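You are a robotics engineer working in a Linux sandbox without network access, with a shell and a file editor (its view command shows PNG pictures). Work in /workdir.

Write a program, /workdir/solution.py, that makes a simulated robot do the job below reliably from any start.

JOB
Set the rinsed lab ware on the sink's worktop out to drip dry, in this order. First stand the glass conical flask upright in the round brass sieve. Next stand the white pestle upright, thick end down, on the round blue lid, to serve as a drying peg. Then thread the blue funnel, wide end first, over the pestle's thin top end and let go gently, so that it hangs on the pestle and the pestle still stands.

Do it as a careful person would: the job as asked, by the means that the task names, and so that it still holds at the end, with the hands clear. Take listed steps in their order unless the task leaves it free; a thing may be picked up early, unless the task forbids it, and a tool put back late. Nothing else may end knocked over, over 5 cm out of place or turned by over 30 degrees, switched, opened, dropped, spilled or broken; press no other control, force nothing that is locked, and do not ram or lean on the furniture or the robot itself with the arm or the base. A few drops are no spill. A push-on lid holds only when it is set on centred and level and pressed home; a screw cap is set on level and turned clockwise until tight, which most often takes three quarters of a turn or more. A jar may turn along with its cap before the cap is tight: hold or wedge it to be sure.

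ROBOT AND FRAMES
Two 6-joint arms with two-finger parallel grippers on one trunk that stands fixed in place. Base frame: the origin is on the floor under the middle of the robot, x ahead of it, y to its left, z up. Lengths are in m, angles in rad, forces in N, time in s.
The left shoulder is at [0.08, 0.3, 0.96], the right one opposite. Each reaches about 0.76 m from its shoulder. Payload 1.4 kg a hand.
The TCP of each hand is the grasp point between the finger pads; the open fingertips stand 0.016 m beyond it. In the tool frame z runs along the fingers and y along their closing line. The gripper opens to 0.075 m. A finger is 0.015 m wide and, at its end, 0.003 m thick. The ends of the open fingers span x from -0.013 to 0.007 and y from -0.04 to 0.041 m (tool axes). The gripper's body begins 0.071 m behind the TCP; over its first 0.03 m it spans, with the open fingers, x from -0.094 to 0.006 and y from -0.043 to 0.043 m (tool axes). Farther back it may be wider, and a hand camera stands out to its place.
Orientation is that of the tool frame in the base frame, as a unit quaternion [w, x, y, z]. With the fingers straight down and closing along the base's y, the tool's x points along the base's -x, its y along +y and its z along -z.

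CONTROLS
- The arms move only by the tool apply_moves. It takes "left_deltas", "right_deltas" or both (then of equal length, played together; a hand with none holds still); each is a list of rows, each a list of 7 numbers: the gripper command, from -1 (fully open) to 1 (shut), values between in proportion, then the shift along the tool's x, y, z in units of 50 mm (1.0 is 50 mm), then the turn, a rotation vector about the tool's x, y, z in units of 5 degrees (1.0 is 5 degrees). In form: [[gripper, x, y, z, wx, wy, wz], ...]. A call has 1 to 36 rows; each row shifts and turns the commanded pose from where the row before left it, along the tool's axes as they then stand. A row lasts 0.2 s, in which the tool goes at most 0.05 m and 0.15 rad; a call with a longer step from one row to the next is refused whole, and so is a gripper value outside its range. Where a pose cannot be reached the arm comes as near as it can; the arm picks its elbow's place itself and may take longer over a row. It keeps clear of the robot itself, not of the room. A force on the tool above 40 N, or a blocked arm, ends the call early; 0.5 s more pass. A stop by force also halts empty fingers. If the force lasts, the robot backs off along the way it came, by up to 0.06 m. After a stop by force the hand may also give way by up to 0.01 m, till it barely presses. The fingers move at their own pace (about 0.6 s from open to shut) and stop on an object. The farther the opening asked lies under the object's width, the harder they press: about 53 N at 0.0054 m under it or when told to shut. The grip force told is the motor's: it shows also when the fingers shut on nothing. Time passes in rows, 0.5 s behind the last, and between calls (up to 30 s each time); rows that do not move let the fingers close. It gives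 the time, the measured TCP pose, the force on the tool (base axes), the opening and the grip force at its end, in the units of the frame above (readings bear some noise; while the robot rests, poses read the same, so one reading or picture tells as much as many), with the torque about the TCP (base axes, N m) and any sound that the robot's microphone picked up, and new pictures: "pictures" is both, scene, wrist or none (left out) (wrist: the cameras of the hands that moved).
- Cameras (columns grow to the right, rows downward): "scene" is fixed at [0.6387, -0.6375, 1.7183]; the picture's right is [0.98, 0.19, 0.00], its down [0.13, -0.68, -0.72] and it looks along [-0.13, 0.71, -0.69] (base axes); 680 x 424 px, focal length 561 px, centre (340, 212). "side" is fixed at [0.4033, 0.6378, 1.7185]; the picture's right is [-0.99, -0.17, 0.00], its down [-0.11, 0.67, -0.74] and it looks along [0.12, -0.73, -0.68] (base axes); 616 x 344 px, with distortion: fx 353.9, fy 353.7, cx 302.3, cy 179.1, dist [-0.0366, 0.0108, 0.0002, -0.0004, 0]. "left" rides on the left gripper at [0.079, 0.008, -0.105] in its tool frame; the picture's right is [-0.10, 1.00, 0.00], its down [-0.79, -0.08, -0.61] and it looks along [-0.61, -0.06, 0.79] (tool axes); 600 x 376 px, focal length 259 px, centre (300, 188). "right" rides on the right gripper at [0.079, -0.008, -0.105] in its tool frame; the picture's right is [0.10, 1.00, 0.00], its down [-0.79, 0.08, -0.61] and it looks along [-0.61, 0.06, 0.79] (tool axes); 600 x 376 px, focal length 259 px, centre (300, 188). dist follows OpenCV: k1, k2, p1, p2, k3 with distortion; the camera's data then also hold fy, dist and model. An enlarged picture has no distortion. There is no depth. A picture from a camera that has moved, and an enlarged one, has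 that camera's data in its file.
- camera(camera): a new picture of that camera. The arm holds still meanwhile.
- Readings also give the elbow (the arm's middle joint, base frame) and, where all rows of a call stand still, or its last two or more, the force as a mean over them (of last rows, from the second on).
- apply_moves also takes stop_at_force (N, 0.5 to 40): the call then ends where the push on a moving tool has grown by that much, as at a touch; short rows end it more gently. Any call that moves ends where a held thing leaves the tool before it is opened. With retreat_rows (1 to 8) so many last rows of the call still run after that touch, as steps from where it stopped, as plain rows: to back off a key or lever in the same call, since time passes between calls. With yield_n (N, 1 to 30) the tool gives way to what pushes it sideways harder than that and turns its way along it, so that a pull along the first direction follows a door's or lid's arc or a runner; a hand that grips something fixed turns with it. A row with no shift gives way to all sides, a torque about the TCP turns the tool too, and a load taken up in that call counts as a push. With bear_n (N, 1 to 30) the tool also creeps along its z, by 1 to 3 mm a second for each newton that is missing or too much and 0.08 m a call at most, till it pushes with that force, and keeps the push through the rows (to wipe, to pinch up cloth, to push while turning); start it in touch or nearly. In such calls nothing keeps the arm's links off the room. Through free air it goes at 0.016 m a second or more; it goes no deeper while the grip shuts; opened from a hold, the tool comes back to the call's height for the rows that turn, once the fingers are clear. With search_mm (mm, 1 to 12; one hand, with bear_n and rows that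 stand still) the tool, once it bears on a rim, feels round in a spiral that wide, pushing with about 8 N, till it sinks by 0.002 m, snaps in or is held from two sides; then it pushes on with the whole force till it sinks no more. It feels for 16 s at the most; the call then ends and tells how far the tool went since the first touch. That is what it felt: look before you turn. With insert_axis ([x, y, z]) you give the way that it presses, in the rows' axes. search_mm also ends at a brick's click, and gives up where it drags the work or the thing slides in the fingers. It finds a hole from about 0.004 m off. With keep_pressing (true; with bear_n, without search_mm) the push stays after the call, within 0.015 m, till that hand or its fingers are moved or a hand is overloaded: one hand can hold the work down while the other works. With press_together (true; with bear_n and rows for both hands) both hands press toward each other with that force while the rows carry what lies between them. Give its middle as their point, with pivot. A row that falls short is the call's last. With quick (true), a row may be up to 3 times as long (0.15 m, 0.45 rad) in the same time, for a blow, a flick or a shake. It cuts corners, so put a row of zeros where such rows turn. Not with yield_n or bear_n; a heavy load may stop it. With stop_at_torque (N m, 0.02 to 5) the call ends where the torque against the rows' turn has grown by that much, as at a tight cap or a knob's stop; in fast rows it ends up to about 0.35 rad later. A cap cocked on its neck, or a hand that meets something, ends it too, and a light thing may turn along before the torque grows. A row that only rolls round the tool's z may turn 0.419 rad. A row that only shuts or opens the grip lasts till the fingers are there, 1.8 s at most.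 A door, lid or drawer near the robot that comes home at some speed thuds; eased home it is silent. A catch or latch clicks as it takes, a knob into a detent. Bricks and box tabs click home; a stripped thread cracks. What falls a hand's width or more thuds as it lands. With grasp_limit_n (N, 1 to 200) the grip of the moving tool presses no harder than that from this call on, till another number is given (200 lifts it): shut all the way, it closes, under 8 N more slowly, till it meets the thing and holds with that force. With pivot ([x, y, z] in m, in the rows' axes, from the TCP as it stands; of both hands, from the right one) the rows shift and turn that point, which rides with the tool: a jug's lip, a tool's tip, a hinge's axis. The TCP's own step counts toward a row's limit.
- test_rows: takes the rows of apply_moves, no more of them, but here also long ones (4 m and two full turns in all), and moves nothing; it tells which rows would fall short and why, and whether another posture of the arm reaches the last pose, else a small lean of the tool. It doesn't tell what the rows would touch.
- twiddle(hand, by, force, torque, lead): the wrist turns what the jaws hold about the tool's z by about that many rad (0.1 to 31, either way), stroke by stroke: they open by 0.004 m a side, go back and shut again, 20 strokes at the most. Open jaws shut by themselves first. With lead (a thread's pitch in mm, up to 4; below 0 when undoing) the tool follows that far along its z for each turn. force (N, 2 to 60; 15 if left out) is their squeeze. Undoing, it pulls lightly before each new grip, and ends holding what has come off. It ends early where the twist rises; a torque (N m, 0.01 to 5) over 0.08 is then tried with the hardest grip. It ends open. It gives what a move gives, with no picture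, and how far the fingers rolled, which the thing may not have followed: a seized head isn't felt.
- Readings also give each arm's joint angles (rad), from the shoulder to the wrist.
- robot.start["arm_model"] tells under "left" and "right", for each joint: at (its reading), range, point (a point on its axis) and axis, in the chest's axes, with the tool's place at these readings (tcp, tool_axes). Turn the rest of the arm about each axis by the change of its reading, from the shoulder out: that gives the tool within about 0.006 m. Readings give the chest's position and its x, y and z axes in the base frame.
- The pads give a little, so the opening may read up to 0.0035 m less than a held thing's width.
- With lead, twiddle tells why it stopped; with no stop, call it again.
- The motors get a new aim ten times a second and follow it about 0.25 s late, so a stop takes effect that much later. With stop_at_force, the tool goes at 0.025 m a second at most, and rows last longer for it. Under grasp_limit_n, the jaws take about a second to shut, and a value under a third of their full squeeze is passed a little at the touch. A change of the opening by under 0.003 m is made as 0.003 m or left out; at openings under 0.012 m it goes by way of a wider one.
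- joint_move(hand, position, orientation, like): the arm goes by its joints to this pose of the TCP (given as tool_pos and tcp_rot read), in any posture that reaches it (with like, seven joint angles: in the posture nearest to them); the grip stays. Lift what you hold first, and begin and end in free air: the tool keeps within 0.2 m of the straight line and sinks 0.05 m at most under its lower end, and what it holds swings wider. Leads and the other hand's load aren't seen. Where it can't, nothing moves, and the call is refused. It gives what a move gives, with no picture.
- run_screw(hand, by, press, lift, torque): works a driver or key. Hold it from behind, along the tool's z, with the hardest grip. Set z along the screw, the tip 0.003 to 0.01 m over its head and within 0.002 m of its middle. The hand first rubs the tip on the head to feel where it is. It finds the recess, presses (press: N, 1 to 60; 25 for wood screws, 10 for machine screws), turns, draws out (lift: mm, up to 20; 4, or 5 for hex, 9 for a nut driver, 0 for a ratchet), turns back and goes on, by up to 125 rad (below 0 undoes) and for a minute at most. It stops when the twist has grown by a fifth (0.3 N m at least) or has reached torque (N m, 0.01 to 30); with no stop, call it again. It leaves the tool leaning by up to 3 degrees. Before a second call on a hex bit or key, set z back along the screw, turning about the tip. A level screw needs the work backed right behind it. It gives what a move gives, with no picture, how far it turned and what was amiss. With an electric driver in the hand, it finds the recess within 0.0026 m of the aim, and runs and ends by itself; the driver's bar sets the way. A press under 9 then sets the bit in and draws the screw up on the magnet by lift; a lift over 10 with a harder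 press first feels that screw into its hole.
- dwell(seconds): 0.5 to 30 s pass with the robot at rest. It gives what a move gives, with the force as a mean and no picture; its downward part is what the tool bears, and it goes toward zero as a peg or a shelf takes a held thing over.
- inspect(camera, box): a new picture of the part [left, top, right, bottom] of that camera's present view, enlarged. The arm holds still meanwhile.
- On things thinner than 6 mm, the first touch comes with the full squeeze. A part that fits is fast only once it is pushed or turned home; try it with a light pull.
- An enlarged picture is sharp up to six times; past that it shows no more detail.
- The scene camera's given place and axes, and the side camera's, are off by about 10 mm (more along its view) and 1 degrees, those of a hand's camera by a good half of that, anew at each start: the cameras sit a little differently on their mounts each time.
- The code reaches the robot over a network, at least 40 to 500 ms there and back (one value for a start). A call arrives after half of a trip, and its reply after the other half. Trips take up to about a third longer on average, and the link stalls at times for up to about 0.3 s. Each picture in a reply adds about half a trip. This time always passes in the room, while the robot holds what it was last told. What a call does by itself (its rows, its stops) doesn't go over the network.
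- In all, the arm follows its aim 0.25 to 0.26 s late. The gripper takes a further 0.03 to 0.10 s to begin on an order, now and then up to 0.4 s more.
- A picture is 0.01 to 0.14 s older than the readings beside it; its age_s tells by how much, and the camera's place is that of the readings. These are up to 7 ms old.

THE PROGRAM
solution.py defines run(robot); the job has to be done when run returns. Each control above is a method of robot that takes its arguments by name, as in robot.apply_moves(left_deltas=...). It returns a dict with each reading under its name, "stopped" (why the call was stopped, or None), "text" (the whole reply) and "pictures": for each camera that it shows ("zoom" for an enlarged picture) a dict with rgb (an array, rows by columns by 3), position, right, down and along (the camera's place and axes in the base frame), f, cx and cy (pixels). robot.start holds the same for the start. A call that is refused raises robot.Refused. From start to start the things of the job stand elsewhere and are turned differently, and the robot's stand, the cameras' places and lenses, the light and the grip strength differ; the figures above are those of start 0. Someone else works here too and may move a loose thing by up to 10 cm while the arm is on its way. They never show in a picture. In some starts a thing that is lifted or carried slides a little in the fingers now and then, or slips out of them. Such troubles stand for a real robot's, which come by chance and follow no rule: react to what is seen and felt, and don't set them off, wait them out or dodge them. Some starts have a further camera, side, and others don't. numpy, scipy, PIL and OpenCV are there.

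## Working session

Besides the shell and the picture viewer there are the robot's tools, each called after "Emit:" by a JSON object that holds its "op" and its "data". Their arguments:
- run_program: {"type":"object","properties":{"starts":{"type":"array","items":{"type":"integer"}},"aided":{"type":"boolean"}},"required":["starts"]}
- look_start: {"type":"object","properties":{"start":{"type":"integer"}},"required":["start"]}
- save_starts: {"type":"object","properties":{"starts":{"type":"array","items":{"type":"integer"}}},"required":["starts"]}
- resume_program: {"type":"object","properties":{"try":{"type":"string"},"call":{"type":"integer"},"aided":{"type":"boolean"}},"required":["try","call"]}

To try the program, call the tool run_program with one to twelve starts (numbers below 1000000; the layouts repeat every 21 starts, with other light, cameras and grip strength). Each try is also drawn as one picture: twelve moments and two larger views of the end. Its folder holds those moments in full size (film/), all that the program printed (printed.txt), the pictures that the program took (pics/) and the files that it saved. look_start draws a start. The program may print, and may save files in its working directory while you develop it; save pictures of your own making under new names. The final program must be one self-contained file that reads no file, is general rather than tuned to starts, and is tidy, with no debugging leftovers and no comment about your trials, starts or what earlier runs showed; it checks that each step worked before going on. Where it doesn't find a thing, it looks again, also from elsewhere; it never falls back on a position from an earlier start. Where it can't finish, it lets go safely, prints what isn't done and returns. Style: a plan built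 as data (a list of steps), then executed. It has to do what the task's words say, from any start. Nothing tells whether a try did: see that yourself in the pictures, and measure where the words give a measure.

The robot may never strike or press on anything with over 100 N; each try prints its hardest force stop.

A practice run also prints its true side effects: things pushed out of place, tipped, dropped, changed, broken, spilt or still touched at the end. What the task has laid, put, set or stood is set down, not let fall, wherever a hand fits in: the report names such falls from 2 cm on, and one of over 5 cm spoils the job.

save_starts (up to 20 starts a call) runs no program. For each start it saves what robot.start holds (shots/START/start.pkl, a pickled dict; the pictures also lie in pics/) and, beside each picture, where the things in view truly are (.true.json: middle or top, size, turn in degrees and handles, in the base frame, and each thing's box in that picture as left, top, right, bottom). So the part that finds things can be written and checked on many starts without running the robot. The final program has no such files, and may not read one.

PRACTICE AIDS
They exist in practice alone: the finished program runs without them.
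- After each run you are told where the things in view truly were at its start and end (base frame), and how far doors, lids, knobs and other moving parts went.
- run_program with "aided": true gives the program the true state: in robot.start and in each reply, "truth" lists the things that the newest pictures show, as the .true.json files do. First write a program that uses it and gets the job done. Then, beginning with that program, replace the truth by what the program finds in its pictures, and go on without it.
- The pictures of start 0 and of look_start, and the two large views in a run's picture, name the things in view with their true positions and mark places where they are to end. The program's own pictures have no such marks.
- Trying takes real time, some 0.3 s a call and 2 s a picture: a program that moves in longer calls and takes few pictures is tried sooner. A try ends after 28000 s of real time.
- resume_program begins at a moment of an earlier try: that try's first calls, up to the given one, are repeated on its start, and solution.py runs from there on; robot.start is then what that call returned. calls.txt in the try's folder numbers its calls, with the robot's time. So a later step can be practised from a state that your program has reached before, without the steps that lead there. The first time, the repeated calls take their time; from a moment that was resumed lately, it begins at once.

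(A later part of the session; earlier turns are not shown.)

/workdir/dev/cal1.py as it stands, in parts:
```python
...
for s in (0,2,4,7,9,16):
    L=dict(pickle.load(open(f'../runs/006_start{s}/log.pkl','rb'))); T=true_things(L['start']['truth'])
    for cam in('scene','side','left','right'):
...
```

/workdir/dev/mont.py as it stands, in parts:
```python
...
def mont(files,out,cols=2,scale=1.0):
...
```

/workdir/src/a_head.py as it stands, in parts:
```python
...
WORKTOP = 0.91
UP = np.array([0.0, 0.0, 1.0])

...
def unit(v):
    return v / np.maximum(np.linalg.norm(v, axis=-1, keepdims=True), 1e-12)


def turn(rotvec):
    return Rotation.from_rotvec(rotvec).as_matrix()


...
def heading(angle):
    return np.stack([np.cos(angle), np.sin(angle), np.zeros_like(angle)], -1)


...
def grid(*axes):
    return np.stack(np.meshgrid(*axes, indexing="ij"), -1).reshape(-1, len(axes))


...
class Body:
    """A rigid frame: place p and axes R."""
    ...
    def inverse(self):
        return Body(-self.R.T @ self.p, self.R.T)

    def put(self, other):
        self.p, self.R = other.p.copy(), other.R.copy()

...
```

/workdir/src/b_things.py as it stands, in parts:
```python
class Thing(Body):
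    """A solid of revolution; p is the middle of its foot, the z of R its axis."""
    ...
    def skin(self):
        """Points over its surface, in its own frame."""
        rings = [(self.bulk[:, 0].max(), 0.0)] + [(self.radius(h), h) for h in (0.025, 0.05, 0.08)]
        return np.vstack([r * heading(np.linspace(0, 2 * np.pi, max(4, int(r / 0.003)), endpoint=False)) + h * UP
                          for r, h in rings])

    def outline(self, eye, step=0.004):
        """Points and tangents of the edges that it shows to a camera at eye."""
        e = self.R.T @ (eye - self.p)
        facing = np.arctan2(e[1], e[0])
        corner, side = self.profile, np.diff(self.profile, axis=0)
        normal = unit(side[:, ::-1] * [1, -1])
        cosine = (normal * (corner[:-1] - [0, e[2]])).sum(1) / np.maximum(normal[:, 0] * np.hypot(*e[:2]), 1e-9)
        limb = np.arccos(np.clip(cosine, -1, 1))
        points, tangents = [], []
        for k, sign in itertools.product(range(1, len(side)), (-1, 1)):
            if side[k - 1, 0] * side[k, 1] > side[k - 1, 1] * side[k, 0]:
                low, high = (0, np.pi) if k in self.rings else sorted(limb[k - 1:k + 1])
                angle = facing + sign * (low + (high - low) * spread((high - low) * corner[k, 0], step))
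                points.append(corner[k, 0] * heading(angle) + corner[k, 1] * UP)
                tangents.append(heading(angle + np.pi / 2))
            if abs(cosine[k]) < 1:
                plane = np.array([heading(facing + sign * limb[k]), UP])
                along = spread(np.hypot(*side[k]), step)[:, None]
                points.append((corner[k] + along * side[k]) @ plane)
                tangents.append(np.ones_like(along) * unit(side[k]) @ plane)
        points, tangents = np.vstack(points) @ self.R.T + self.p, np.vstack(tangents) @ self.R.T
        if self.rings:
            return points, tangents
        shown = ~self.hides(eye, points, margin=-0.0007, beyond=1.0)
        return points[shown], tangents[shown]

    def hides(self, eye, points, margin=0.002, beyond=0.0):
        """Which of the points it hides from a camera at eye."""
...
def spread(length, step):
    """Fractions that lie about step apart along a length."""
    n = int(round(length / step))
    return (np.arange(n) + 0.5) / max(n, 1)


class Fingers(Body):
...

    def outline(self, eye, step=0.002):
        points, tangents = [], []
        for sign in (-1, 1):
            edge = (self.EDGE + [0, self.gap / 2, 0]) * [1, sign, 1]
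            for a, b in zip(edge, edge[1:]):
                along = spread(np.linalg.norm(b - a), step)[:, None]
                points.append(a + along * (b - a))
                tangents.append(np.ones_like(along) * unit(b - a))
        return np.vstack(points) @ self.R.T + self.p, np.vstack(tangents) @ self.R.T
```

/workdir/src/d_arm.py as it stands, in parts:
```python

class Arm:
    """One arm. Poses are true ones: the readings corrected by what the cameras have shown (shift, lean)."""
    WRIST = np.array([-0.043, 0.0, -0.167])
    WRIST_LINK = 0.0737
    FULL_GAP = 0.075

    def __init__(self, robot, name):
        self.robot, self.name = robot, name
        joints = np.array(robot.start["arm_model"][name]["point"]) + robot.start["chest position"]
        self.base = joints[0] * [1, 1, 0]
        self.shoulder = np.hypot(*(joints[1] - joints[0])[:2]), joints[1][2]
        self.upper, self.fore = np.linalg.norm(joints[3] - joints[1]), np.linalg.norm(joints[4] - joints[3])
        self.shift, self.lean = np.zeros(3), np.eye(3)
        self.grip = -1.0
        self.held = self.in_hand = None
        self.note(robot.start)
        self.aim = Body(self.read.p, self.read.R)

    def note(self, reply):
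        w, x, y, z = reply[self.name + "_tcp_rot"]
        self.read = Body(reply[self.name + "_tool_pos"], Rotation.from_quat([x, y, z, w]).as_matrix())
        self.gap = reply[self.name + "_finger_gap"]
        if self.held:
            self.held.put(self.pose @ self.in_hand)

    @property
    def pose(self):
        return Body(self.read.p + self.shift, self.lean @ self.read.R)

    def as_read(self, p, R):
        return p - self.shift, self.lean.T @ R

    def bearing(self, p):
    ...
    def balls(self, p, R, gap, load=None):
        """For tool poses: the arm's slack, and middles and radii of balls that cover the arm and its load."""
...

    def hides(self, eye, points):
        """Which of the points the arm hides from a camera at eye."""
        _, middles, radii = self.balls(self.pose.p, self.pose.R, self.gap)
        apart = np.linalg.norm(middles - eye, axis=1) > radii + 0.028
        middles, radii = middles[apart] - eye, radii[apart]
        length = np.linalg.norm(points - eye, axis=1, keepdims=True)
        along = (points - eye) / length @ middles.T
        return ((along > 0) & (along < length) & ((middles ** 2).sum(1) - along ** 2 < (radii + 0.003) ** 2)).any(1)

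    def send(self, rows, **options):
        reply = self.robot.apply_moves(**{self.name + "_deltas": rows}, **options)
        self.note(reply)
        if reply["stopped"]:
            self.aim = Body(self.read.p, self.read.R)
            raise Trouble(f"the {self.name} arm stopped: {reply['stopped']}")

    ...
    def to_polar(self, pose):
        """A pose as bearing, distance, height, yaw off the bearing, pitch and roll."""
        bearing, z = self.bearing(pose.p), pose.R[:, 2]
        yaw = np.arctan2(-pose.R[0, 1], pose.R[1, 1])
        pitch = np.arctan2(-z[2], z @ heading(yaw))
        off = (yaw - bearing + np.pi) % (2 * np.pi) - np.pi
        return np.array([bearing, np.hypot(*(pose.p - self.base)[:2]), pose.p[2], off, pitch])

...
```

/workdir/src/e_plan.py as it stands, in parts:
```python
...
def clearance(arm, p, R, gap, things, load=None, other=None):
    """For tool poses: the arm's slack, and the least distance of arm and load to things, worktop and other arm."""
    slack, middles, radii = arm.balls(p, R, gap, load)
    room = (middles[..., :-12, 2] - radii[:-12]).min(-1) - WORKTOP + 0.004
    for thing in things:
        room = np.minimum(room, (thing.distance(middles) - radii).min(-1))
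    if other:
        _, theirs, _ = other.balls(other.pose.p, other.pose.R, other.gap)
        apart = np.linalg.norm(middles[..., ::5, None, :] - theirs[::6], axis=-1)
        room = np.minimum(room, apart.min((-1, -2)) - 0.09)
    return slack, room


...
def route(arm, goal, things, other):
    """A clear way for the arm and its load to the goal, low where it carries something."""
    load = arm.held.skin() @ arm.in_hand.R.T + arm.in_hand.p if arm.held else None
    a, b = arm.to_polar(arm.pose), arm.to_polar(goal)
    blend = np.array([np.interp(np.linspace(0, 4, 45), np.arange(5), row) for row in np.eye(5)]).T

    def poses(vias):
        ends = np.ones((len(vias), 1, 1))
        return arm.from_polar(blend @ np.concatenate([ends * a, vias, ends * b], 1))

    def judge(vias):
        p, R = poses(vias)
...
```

```bash
cd /workdir/dev; cat mont.py base0.py | head -60; python - <<'E'
import pickle
from mont import mont
L=pickle.load(open('../runs/008_start0/log.pkl','rb'))
print([t for t,_ in L])
d=dict(L)
ims=[d['survey:scene']['r']['pictures']['scene']['rgb'],d['survey:left']['r']['pictures']['left']['rgb'],d['survey:right']['r']['pictures']['right']['rgb'],d['start']['pictures']['side']['rgb']]
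mont(ims,'/tmp/a.png',2,1.0)
E
```

```text
import sys
from PIL import Image, ImageDraw
def mont(files,out,cols=2,scale=1.0):
    ims=[Image.open(f).convert('RGB') if isinstance(f,str) else Image.fromarray(f) for f in files]
    ims=[i.resize((int(i.width*scale),int(i.height*scale)),Image.LANCZOS) if scale!=1 else i for i in ims]
    w=max(i.width for i in ims);h=max(i.height for i in ims)
    W=Image.new('RGB',(w*cols,h*((len(ims)+cols-1)//cols)))
    for k,i in enumerate(ims):
        if isinstance(files[k],str): ImageDraw.Draw(i).text((3,3),'/'.join(files[k].split('/')[-3::2]),fill=(255,0,0))
        W.paste(i,((k%cols)*w,(k//cols)*h))
    W.save(out)
if __name__=='__main__':
    mont(sys.argv[4:],sys.argv[1],int(sys.argv[2]),float(sys.argv[3]))
import pickle, numpy as np
from scipy.spatial.transform import Rotation as Rot
np.set_printoptions(precision=4,suppress=True,linewidth=200)
def toolR(yaw,pitch):
    z=np.array([np.cos(yaw)*np.cos(pitch),np.sin(yaw)*np.cos(pitch),-np.sin(pitch)]); y=np.array([-np.sin(yaw),np.cos(yaw),0])
    return np.c_[np.cross(y,z),y,z]
def qR(q): return Rot.from_quat([q[1],q[2],q[3],q[0]]).as_matrix()
def Rq(R):
    q=Rot.from_matrix(R).as_quat(); return [float(q[3]),float(q[0]),float(q[1]),float(q[2])]
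def pose(r,h): return np.array(r[h+'_tool_pos']),qR(r[h+'_tcp_rot'])
def rows(p0,R0,p1,R1,g,step=0.03,astep=0.12):
    w=Rot.from_matrix(R0.T@R1).as_rotvec()
    n=max(1,int(np.ceil(max(np.linalg.norm(p1-p0)/step,np.linalg.norm(w)/astep))))
    out=[];R=R0
    for i in range(n):
        d=R.T@(p1-p0)/n
        out.append([g,*map(float,d/0.05),*map(float,np.degrees(w/n)/5)])
        R=R@Rot.from_rotvec(w/n).as_matrix()
    return out
def proj(c,P):
    d=np.asarray(P)-c['position']; z=d@c['along']
    return np.array([c['cx']+c['f']*(d@c['right'])/z, c['cy']+c['f']*(d@c['down'])/z])
def show(tag,r,h,p=None,R=None):
    a,B=pose(r,h)
    print(tag,'t',r['clock'],'pos',a,'err',None if p is None else (a-p)*1000,'ang',None if R is None else np.degrees(Rot.from_matrix(B@R.T).as_rotvec()),'F',r[h+'_force'],'gap',r[h+'_finger_gap'],'q',r[h+'_joint angles'],r['stopped'])
def zoom(robot,name,c,P,k=6.0):
    H,W=c['rgb'].shape[:2]; u=proj(c,P); w=W/k;h=H/k
    l=int(np.clip(u[0]-w/2,0,W-w)); t=int(np.clip(u[1]-h/2,0,H-h))
    return robot.inspect(camera=name,box=[l,t,int(l+w),int(t+h)])
['start', 'survey:scene', 'survey:left', 'survey:right', 'flask:stand:scene', 'flask:stand:left', 'flask:near:left', 'flask:at:left', 'flask:shut:scene', 'flask:shut:left', 'flask:lift:scene', 'flask:lift:left', 'flask:hover:scene', 'flask:hover:side', 'flask:hover:left', 'flask:hover:right', 'flask:hoverzoom:scene', 'flask:hoverzoom:side', 'flask:hoverzoom:right', 'flask:down6:scene', 'flask:down2:scene', 'flask:down-2:scene', 'flask:down-5:scene', 'flask:open:scene', 'flask:open:right', 'flask:back:scene', 'pestle:stand:scene', 'pestle:stand:right', 'pestle:near:right', 'pestle:at:right', 'pestle:shut:scene', 'pestle:shut:right', 'pestle:lift:scene', 'pestle:lift:right', 'pestle:hover:scene', 'pestle:hover:side',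 'pestle:hover:right', 'pestle:hover:left', 'pestle:hoverzoom:scene', 'pestle:hoverzoom:side', 'pestle:hoverzoom:left', 'pestle:down6:scene', 'pestle:down2:scene', 'pestle:down-2:scene', 'pestle:down-5:scene', 'pestle:open:scene', 'pestle:open:left', 'pestle:back:scene', 'funnel:stand:scene', 'funnel:stand:right', 'funnel:near:right', 'funnel:at:right', 'funnel:shut:scene', 'funnel:shut:right', 'funnel:lift:scene', 'funnel:lift:right', 'funnel:hover:scene', 'funnel:hover:side', 'funnel:hover:right', 'funnel:hover:left', 'funnel:hoverzoom:scene', 'funnel:hoverzoom:side', 'funnel:hoverzoom:left', 'funnel:down12:scene', 'funnel:down6:scene', 'funnel:down2:scene', 'funnel:down-2:scene', 'funnel:open:scene', 'funnel:open:left', 'funnel:back:scene', 'end:scene', 'end:left', 'end:right']
```

View /tmp/a.png

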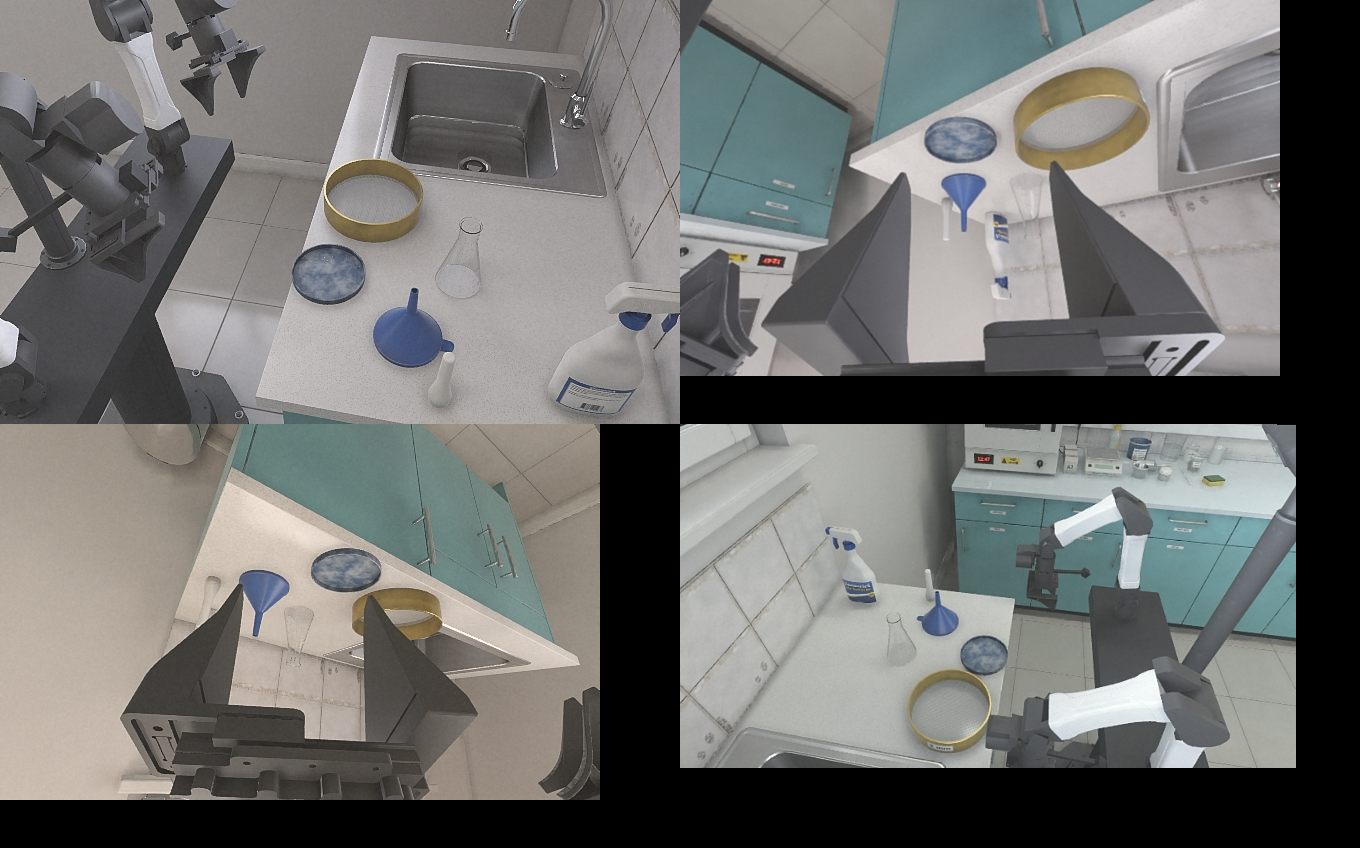

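```bash
cd /workdir/dev; python - <<'E'
import pickle, numpy as np
from mont import mont
np.set_printoptions(precision=3,suppress=True,linewidth=200)
d=pickle.load(open('../shots/0/start.pkl','rb'))
m=d['arm_model']['right']
for k in m: print(k,np.array(m[k]).tolist())
print({k:(v if k!='rgb' else v.shape) for k,v in d['pictures']['side'].items()})
ims=[]
for s in range(1,17):
    d=pickle.load(open(f'../shots/{s}/start.pkl','rb')); ims.append(d['pictures']['scene']['rgb'])
    print(s,np.array(d['pictures']['scene']['position']),d['pictures']['scene']['f'],d['pictures']['scene']['rgb'].shape,np.array(d['pictures']['side']['position']) if 'side' in d['pictures'] else None)
mont(ims,'/tmp/a.png',4,0.55)
E
```

```text
at [0.00175, 0.13823, 0.0, 2.06507, 0.93305, 1.56277, -0.00419]
range [[-2.58309, 3.01942], [-1.53589, 2.05949], [0.0, 0.0], [0.03491, 3.05433], [-1.53589, 1.53589], [0.03491, 3.10669], [-2.05949, 2.05949]]
point [[0.06, -0.3, -0.0409], [0.08, -0.2999, 0.0], [0.08, -0.2999, 0.0], [0.1164, -0.2999, 0.2615], [0.3494, -0.2995, 0.165], [0.3893, -0.2994, 0.0912], [0.35, -0.2992, 0.0557]]
axis [[0.0, 0.0, 1.0], [-0.0017, 1.0, 0.0], [0.0, 0.0, 0.0], [-0.0017, 1.0, 0.0], [-0.0017, 1.0, 0.0], [-1.0, -0.0017, -0.0052], [0.0052, 0.008, -1.0]]
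slides [False, False, False, False, False, False, False]
tcp [0.3067, -0.2984, -0.0755]
tool_axes [[-1.0, -0.006, -0.0053], [-0.006, 1.0, 0.0079], [0.0052, 0.008, -1.0]]
{'position': array([0.403, 0.638, 1.718]), 'right': array([-0.986, -0.167,  0.   ]), 'down': array([-0.113,  0.668, -0.736]), 'along': array([ 0.123, -0.726, -0.677]), 'f': 353.9, 'cx': 302.3, 'cy': 179.1, 'fy': 353.7, 'dist': array([-0.037,  0.011,  0.   , -0.   ,  0.   ]), 'model': 'radial', 'age_s': 0.031, 'rgb': (344, 616, 3)}
1 [0.154 0.669 1.621] 398.0 (424, 680, 3) [ 0.412 -0.542  1.824]
2 [1.059 0.638 1.743] 405.7 (424, 680, 3) [0.555 1.126 1.97 ]
3 [0.083 0.588 2.12 ] 551.0 (424, 680, 3) [0.651 0.883 2.011]
4 [0.881 0.644 1.573] 489.5 (424, 680, 3) [ 0.133 -0.376  1.78 ]
5 [0.688 0.758 1.683] 439.9 (424, 680, 3) [ 0.825 -0.644  1.683]
6 [0.767 0.615 1.679] 471.5 (424, 680, 3) [ 0.075 -0.392  1.779]
7 [ 0.722 -0.312  1.919] 582.5 (424, 680, 3) [-0.155  0.337  1.919]
8 [0.178 0.558 1.715] 379.0 (424, 680, 3) [-0.048 -0.659  1.959]
9 [0.675 0.532 1.811] 515.6 (424, 680, 3) [ 0.258 -0.431  1.804]
10 [1.07  0.769 1.646] 487.6 (424, 680, 3) [0.043 1.175 1.835]
11 [0.204 0.425 1.828] 486.1 (424, 680, 3) [ 0.051 -0.799  1.93 ]
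12 [1.105 0.438 1.647] 416.5 (424, 680, 3) [ 0.165 -0.403  1.827]
13 [0.898 1.09  2.103] 582.5 (424, 680, 3) [-0.196  0.556  1.856]
14 [0.702 0.938 1.696] 531.6 (424, 680, 3) [0.04  0.513 1.903]
15 [0.015 0.531 1.874] 519.0 (424, 680, 3) [1.017 0.847 1.607]
16 [ 0.549 -0.805  1.555] 582.5 (424, 680, 3) [0.956 0.474 1.711]
```

View /tmp/a.png

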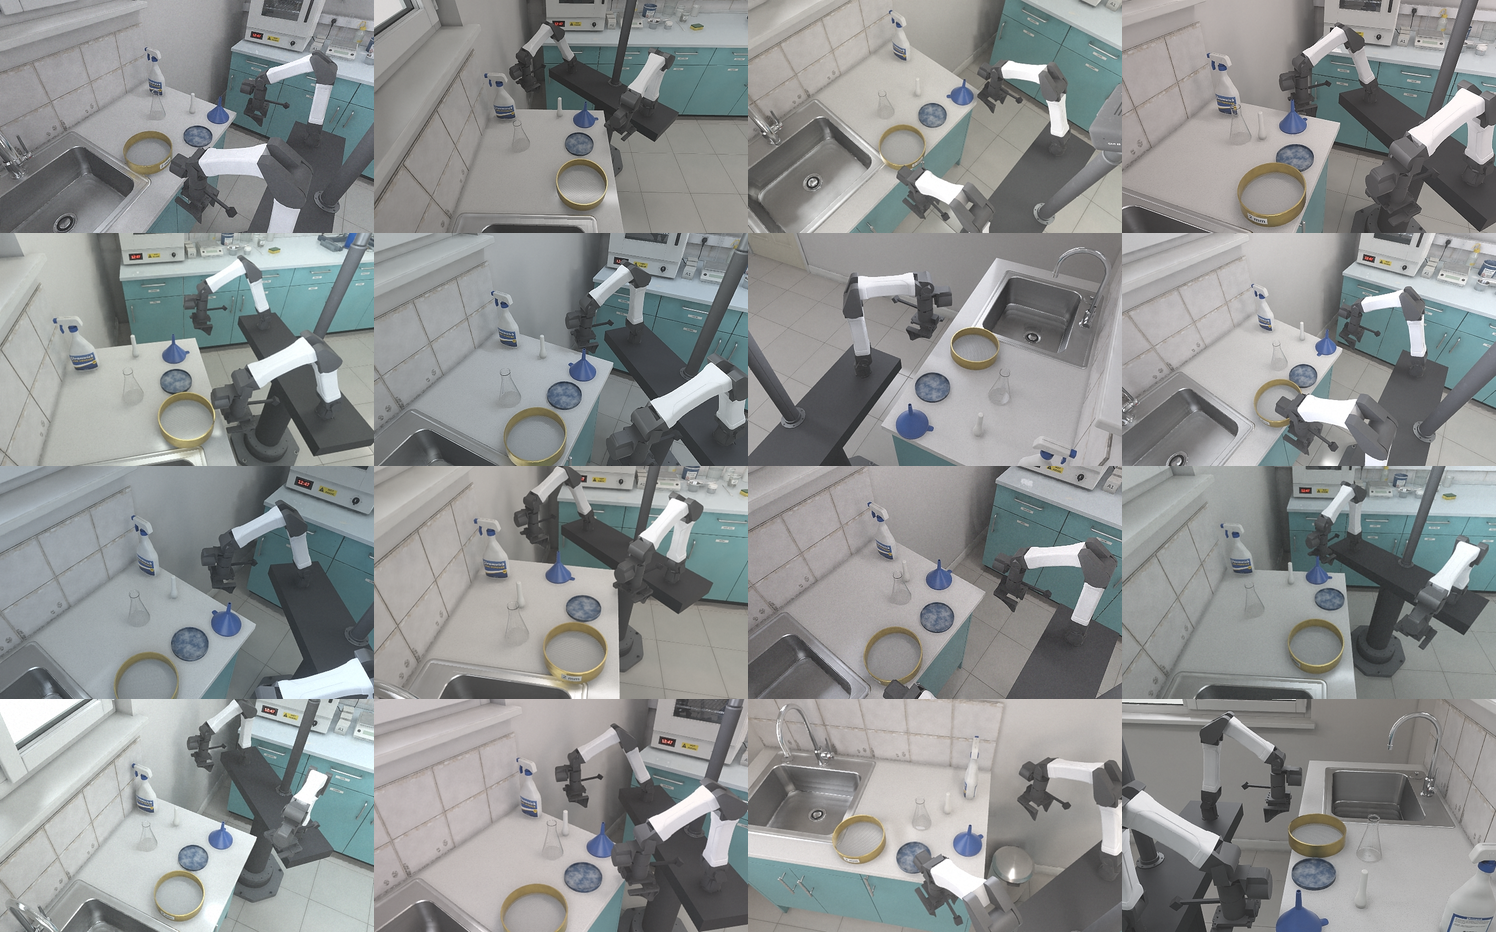

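```bash
cd /workdir; python - <<'E'
import re
s=open('src/b_things.py').read()
s=s.replace('''    def outline(self, eye, step=0.004):
        """Points and tangents of the edges that it shows to a camera at eye."""''','''    def outline(self, eye, count=120):
        """About so many points and tangents of the edges that it shows to a camera at eye."""
        step = (2 * self.height + 8 * self.width) / count''')
s=s.replace("    def outline(self, eye, step=0.002):\n        points, tangents = [], []\n        for sign in (-1, 1):","    def outline(self, eye, count=120):\n        points, tangents = [], []\n        for sign in (-1, 1):")
s=s.replace("along = spread(np.linalg.norm(b - a), step)[:, None]","along = spread(np.linalg.norm(b - a), 0.26 / count)[:, None]")
open('src/b_things.py','w').write(s)
s=open('src/d_arm.py').read()
s=s.replace('''class Arm:
    """One arm. Poses are true ones: the readings corrected by what the cameras have shown (shift, lean)."""''','''class Arm(Body):
    """One arm. Its frame is the tool's true pose: the readings corrected by what the cameras have shown."""''')
s=s.replace('''        self.shift, self.lean = np.zeros(3), np.eye(3)
        self.grip = -1.0
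        self.held = self.in_hand = None
        self.note(robot.start)
        self.aim = Body(self.read.p, self.read.R)

    def note(self, reply):
        w, x, y, z = reply[self.name + "_tcp_rot"]
        self.read = Body(reply[self.name + "_tool_pos"], Rotation.from_quat([x, y, z, w]).as_matrix())
        self.gap = reply[self.name + "_finger_gap"]
        if self.held:
            self.held.put(self.pose @ self.in_hand)

    @property
    def pose(self):
        return Body(self.read.p + self.shift, self.lean @ self.read.R)

    def as_read(self, p, R):
        return p - self.shift, self.lean.T @ R
''','''        self.read = self.aim = self.sighted = self.reading(robot.start)
        super().__init__(self.read.p, self.read.R)
        self.gap, self.grip, self.held = robot.start[name + "_finger_gap"], -1.0, None

    def reading(self, reply):
        w, x, y, z = reply[self.name + "_tcp_rot"]
        return Body(reply[self.name + "_tool_pos"], Rotation.from_quat([x, y, z, w]).as_matrix())

    def note(self, reply):
        """Move the pose, and what is held, by as much as the readings have moved."""
        read, before = self.reading(reply), self.inverse()
        self.put(Body(self.p + read.p - self.read.p, read.R @ self.read.R.T @ self.R))
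        if self.held:
            self.held.put(self @ before @ self.held)
        self.read, self.gap = read, reply[self.name + "_finger_gap"]

    def as_read(self, p, R):
        return p - self.p + self.read.p, R @ self.R.T @ self.read.R
''')
a=s.index('    def hides(self, eye, points):'); b=s.index('    def send(')
s=s[:a]+s[b:]
s=s.replace('self.pose.p','self.p').replace('self.pose.R','self.R')
open('src/d_arm.py','w').write(s)
s=open('src/e_plan.py').read()
s=s.replace('other.pose.p, other.pose.R','other.p, other.R').replace('arm.to_polar(arm.pose)','arm.to_polar(arm)')
s=s.replace("    load = arm.held.skin() @ arm.in_hand.R.T + arm.in_hand.p if arm.held else None\n","    load = (arm.inverse() @ arm.held).place(arm.held.skin()) if arm.held else None\n")
open('src/e_plan.py','w').write(s)
s=open('src/a_head.py').read()
s=s.replace('''    def put(self, other):''','''    def place(self, points):
        return points @ self.R.T + self.p

    def put(self, other):''')
open('src/a_head.py','w').write(s)
E
cat > src/c_view.py <<'E'


class Camera:
    """A camera on its rig: an arm, or a stand of its own."""

    def __init__(self, name, picture, arm=None):
        axes = Rotation.from_matrix(np.c_[picture["right"], picture["down"], picture["along"]]).as_matrix()
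        eye = Body(picture["position"], axes)
        self.name, self.rig = name, arm or eye
        self.mount = self.rig.inverse() @ eye
        self.f, self.centre = picture["f"], np.array([picture["cx"], picture["cy"]])
        self.size = np.array(picture["rgb"].shape[1::-1])

    @property
    def eye(self):
        return self.rig @ self.mount

    def box(self, points):
        """The part of its picture to enlarge for these points; None where they are out of view."""
        q = self.eye.inverse().place(points)
        uv = self.centre + self.f * q[:, :2] / np.maximum(q[:, 2:], 1e-3)
        low, high = np.clip([uv.min(0), uv.max(0)], 0, self.size)
        if (high - low).min() < 8:
            return None
        half = self.size / 2 * np.clip(((high - low) / self.size).max(), 0.18, 0.98)
        middle = np.clip((low + high) / 2, half, self.size - half)
        return np.r_[middle - half, middle + half].astype(int).tolist()


class View:
    """A picture; it holds as long as its camera stays where it is."""
    COARSE = 4

    def __init__(self, camera, picture, arms=()):
        self.camera, self.f = camera, picture["f"]
        self.centre = np.array([picture["cx"], picture["cy"]]) - 0.5
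        self.image = picture["rgb"].astype(np.float32)
        self.size = np.array(self.image.shape[1::-1])
        self.fields = {}
        self.clear = self.clear_depth(arms)

    def clear_depth(self, arms):
        """Over a coarse grid of pixels: how far the view is free of the arms."""
        eye = self.camera.eye
        cols, rows = np.meshgrid(*[np.arange(self.COARSE // 2, n + self.COARSE, self.COARSE) for n in self.size])
        rays = unit(np.dstack([(np.dstack([cols, rows]) - self.centre) / self.f, np.ones(cols.shape)]))
        depth = np.full(cols.shape, np.inf)
        for arm in arms:
            _, middles, radii = arm.balls(arm.p, arm.R, arm.gap)
            for middle, radius in zip(eye.inverse().place(middles), radii):
                if np.linalg.norm(middle) > radius + 0.028:
                    along = rays @ middle
                    hit = (along > 0) & (middle @ middle - along ** 2 < radius ** 2)
                    depth[hit] = np.minimum(depth, along * rays[..., 2])[hit]
        depth[[0, -2, -1]] = depth[:, [0, -2, -1]] = 0
        return depth

    def project(self, points, tangents):
        """For edge points: their pixels, the edges' normals in the picture, and whether they are in sight."""
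        eye = self.camera.eye
        q, t = ((points - eye.p) @ eye.R).astype(np.float32), (tangents @ eye.R).astype(np.float32)
        flat = q[..., :2] / np.maximum(q[..., 2:], 1e-3)
        uv = self.centre + self.f * flat
        normals = unit(t[..., :2] - flat * t[..., 2:])[..., ::-1] * [1, -1]
        col, row = np.moveaxis(np.clip(uv, 0, self.size - 1).astype(int) // self.COARSE, -1, 0)
        return uv, normals, (q[..., 2] > 0.02) & (q[..., 2] < self.clear[row, col])

    def scale(self, point):
        """Pixels to the metre at a point."""
        eye = self.camera.eye
        return self.f / max((point - eye.p) @ eye.R[:, 2], 0.05)

    def field(self, blur):
        """The edges as vectors of twice their normals' angle, up to 1 long, blurred by so many pixels."""
        level = max(0, int(round(2 * np.log2(blur))))
        if level not in self.fields:
            blur = 2 ** (level / 2)
            smooth = cv2.GaussianBlur(self.image, (0, 0), max(0.7, 0.4 * blur))
            gx, gy = (cv2.Sobel(smooth, cv2.CV_32F, *order) for order in ((1, 0), (0, 1)))
            tensor = np.dstack([(gx * gx - gy * gy).sum(2), 2 * (gx * gy).sum(2), (gx * gx + gy * gy).sum(2)])
            tensor = cv2.GaussianBlur(tensor, (0, 0), 0.7 * blur)
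            self.fields[level] = tensor[..., :2] / (tensor[..., 2:] + 1.5 * np.median(tensor[..., 2]) + 1)
        return self.fields[level]

    def evidence(self, points, tangents, blur):
        """For outlines: above 0 where the picture shows them, below 0 where it should and does not."""
        uv, n, shown = self.project(points, tangents)
        col, row = np.moveaxis(np.clip(uv + 0.5, 0, self.size - 1).astype(int), -1, 0)
        edge = self.field(blur)[row, col]
        agree = edge[..., 0] * (n[..., 0] ** 2 - n[..., 1] ** 2) + edge[..., 1] * 2 * n[..., 0] * n[..., 1]
        return ((agree - CHANCE) * shown).mean(-1)

    def edges(self, uv, normals, reach):
        """The nearest strong edge along each normal, within reach: its offset in pixels and its strength."""
        across, along = np.arange(-reach - 3, reach + 3.01, 0.5), np.arange(-3, 4) * 1.5
        spots = (uv[:, None, None] + across[:, None, None] * normals[:, None, None]
                 + along[:, None] * (normals[:, ::-1] * [1, -1])[:, None, None]).astype(np.float32)
        cut = cv2.remap(self.image, spots.reshape(len(uv), -1, 2), None, cv2.INTER_LINEAR,
                        borderMode=cv2.BORDER_REPLICATE).reshape(*spots.shape[:3], 3).mean(2)
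        slope = np.linalg.norm(gaussian_filter1d(cut, 2, axis=1, order=1), axis=2)[:, 5:-5]
        a, b, c, across = slope[:, :-2], slope[:, 1:-1], slope[:, 2:], across[6:-6]
        merit = ((b >= a) & (b > c)) * np.sqrt(b) * np.exp(-(across / reach) ** 2)
        best = np.arange(len(uv)), merit.argmax(1)
        offset = across[best[1]] + 0.25 * (a - c)[best] / np.minimum((a - 2 * b + c)[best], -1e-6)
        return offset, b[best] * (merit[best] > 0)

    def sweep(self, thing, feet):
        """The evidence for the thing standing upright at each of these feet (of one height)."""
        model, eye = Thing(thing.name, (0, 0, 0)), self.camera.eye.p - feet
        ring = np.round(np.log(np.hypot(eye[:, 0], eye[:, 1]) + 0.02) / 0.2)
        found = np.zeros(len(feet))
        for k in np.unique(ring):
            at = np.flatnonzero(ring == k)
            points, tangents = model.outline(np.array([np.exp(0.2 * k) - 0.02, 0, eye[0, 2]]), 60)
            blur = 0.003 * self.scale(feet[at].mean(0))
            for part in np.array_split(at, len(at) // 3000 + 1):
                spin = turn(-np.arctan2(eye[part, 1], eye[part, 0])[:, None] * UP)
                found[part] = self.evidence(points @ spin + feet[part, None], tangents @ spin, min(blur, 4))
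        return found
E
cat > dev/off.py <<'E'
import sys,pickle,time,json,glob
src=''.join(open('/workdir/src/'+f).read() for f in ['a_head.py','b_things.py','c_view.py','d_arm.py','e_plan.py']+(['f_sight.py'] if glob.glob('/workdir/src/f_sight.py') else []))
exec(compile(src,'src','exec'))
from mont import mont
np.set_printoptions(precision=3,suppress=True,linewidth=200)
FULL={'flask':'conical flask','sieve':'test sieve','pestle':'porcelain pestle','lid':'quicklime tub lid','funnel':'funnel'}
def feet_of(tr):
    out={}
    if isinstance(tr,dict): tr=list(tr.values())
    for k,n in FULL.items():
        for t in tr:
            if t['name']==n and 'foot_top_z' in t:
                p=np.array(t['centre']); p[2]=t['foot_top_z'][0]
                if k=='funnel': p-=0.01*heading(np.radians(t['yaw']))
                out[k]=p
    return out
class Fake:
    def __init__(s,start): s.start=start
def draw(v,things,col=(255,0,0),im=None):
    if im is None:
        im=v.image.astype(np.uint8).copy()
        m=cv2.resize((np.isfinite(v.clear)).astype(np.uint8),None,fx=4,fy=4,interpolation=cv2.INTER_NEAREST)[:im.shape[0],:im.shape[1]]>0
        im[m,1]=np.minimum(im[m,1].astype(int)+40,255)
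    for th in things:
        uv,n,ok=v.project(*th.outline(v.camera.eye.p))
        for u in uv[ok]: cv2.circle(im,tuple(np.round(u*16).astype(int)),12,col,-1,cv2.LINE_AA,4)
    return im
E
sed -i 's/^UP = np.array(\[0.0, 0.0, 1.0\])/UP = np.array([0.0, 0.0, 1.0])\nCHANCE = 0.25  # how well edges may agree with an outline by chance/' src/a_head.py
cat > dev/t1.py <<'E'
from off import *
ims=[]
for s in (0,2,4,7,9,16):
    L=pickle.load(open(f'../runs/006_start{s}/log.pkl','rb')); d=dict(L)
    if s==0: print([t for t,_ in L][:12], list(d['left'].keys()), list(d['scene'].keys()))
    st=d['start']; T=feet_of(st['truth'])
    arms=[Arm(Fake(st),'left'),Arm(Fake(st),'right')]
    cams={n:Camera(n,st['pictures'][n],{a.name:a for a in arms}.get(n)) for n in st['pictures']}
    for a in arms:
        p=d[a.name]['pictures'][a.name]; e=Camera('x',p).eye; a.put(e@cams[a.name].mount.inverse()); a.read=Body(a.p,a.R)
    V={n:View(cams[n],d[n]['pictures'][n],arms) for n in cams}
    xs,ys=np.arange(.35,.95,.004),np.arange(-.5,.45,.004); G=grid(xs,ys,[WORKTOP])
    for k in T:
        t0=time.time(); out=[]
        for n,v in V.items():
            e=v.sweep(Thing(k),G); near=np.linalg.norm(G-T[k],axis=1)<(.06 if n in('left','right') else .04); i=np.flatnonzero(near)[e[near].argmax()]
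            out.append('%s %.2f/%.2f d%2.0f'%(n[:2],e[near].max(),e[~near].max(),1000*np.linalg.norm(G[i]-T[k])))
        print(s,k.ljust(6),' | '.join(out),'%.1fs'%(time.time()-t0))
    if s in(0,4): ims+=[draw(v,[Thing(k,p) for k,p in T.items()]) for n,v in V.items() if n in('scene','right')]
mont(ims,'/tmp/a.png',2,1)
E
cd dev; python t1.py
```

```text
['start', 'left', 'left:conical flask', 'left:test sieve', 'left:porcelain pestle', 'left:quicklime tub lid', 'left:funnel', 'right', 'right:conical flask', 'right:test sieve', 'right:porcelain pestle', 'right:quicklime tub lid'] ['stopped', 'text', 'clock', 'left_tool_pos', 'left_tcp_rot', 'left_force', 'left_ft_torque', 'left_finger_gap', 'left_grasp_force', 'left_joint angles', 'left_elbow', 'right_tool_pos', 'right_tcp_rot', 'right_force', 'right_ft_torque', 'right_finger_gap', 'right_grasp_force', 'right_joint angles', 'right_elbow', "left joints allow a turn about the tool's z of", 'chest position', 'chest axes', 'truth', 'pictures'] ['stopped', 'text', 'taken', 'truth', 'pictures']
0 flask  sc 0.50/0.11 d19 | ri 0.05/0.34 d34 | le 0.11/0.22 d58 | si 0.41/0.17 d15 1.2s
0 sieve  sc 0.70/0.26 d21 | ri 0.18/0.24 d58 | le 0.35/0.28 d34 | si 0.68/0.33 d13 0.6s
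0 pestle sc 0.39/0.41 d17 | ri 0.28/0.37 d38 | le 0.38/0.50 d51 | si 0.45/0.39 d22 0.6s
0 lid    sc 0.72/0.38 d19 | ri 0.67/0.62 d55 | le 0.68/0.42 d34 | si 0.70/0.40 d12 0.6s
0 funnel sc 0.62/0.25 d21 | ri 0.55/0.52 d49 | le 0.59/0.62 d58 | si 0.63/0.21 d19 0.6s
2 flask  sc 0.49/0.26 d 5 | ri 0.03/0.06 d59 | le 0.21/0.19 d45 | si 0.44/0.17 d23 1.2s
2 sieve  sc 0.70/0.27 d 3 | ri 0.13/0.22 d55 | le 0.63/0.19 d37 | si 0.71/0.37 d19 0.6s
2 pestle sc 0.44/0.32 d 8 | ri 0.54/0.56 d57 | le 0.41/0.32 d 9 | si 0.41/0.34 d23 0.6s
2 lid    sc 0.73/0.32 d 4 | ri 0.03/0.63 d23 | le 0.73/0.32 d29 | si 0.73/0.42 d24 0.6s
2 funnel sc 0.56/0.32 d10 | ri 0.44/0.50 d58 | le 0.65/0.26 d22 | si 0.58/0.26 d24 0.6s
4 flask  sc 0.34/0.19 d31 | ri 0.08/0.18 d40 | le 0.04/0.17 d10 | si 0.47/0.16 d14 1.1s
4 sieve  sc 0.69/0.26 d15 | ri 0.35/0.19 d35 | le 0.52/0.25 d 5 | si 0.69/0.33 d17 0.6s
4 pestle sc 0.30/0.34 d21 | ri 0.39/0.29 d28 | le 0.52/0.36 d19 | si 0.24/0.45 d11 0.6s
4 lid    sc 0.49/0.39 d20 | ri 0.63/0.28 d15 | le 0.72/0.39 d 9 | si 0.67/0.47 d14 0.6s
4 funnel sc 0.60/0.54 d32 | ri 0.66/0.12 d29 | le 0.53/0.21 d14 | si 0.53/0.20 d12 0.5s
7 flask  sc 0.46/0.13 d10 | ri -0.09/0.19 d39 | le 0.25/0.04 d24 | si 0.21/0.21 d19 1.1sTraceback (most recent call last):
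  File "/workdir/dev/t1.py", line 16, in <module>
    e=v.sweep(Thing(k),G); near=np.linalg.norm(G-T[k],axis=1)<(.06 if n in('left','right') else .04); i=np.flatnonzero(near)[e[near].argmax()]
                                                                                                                             ~~~~~~~~~~~~~~^^
ValueError: attempt to get argmax of an empty sequence
```

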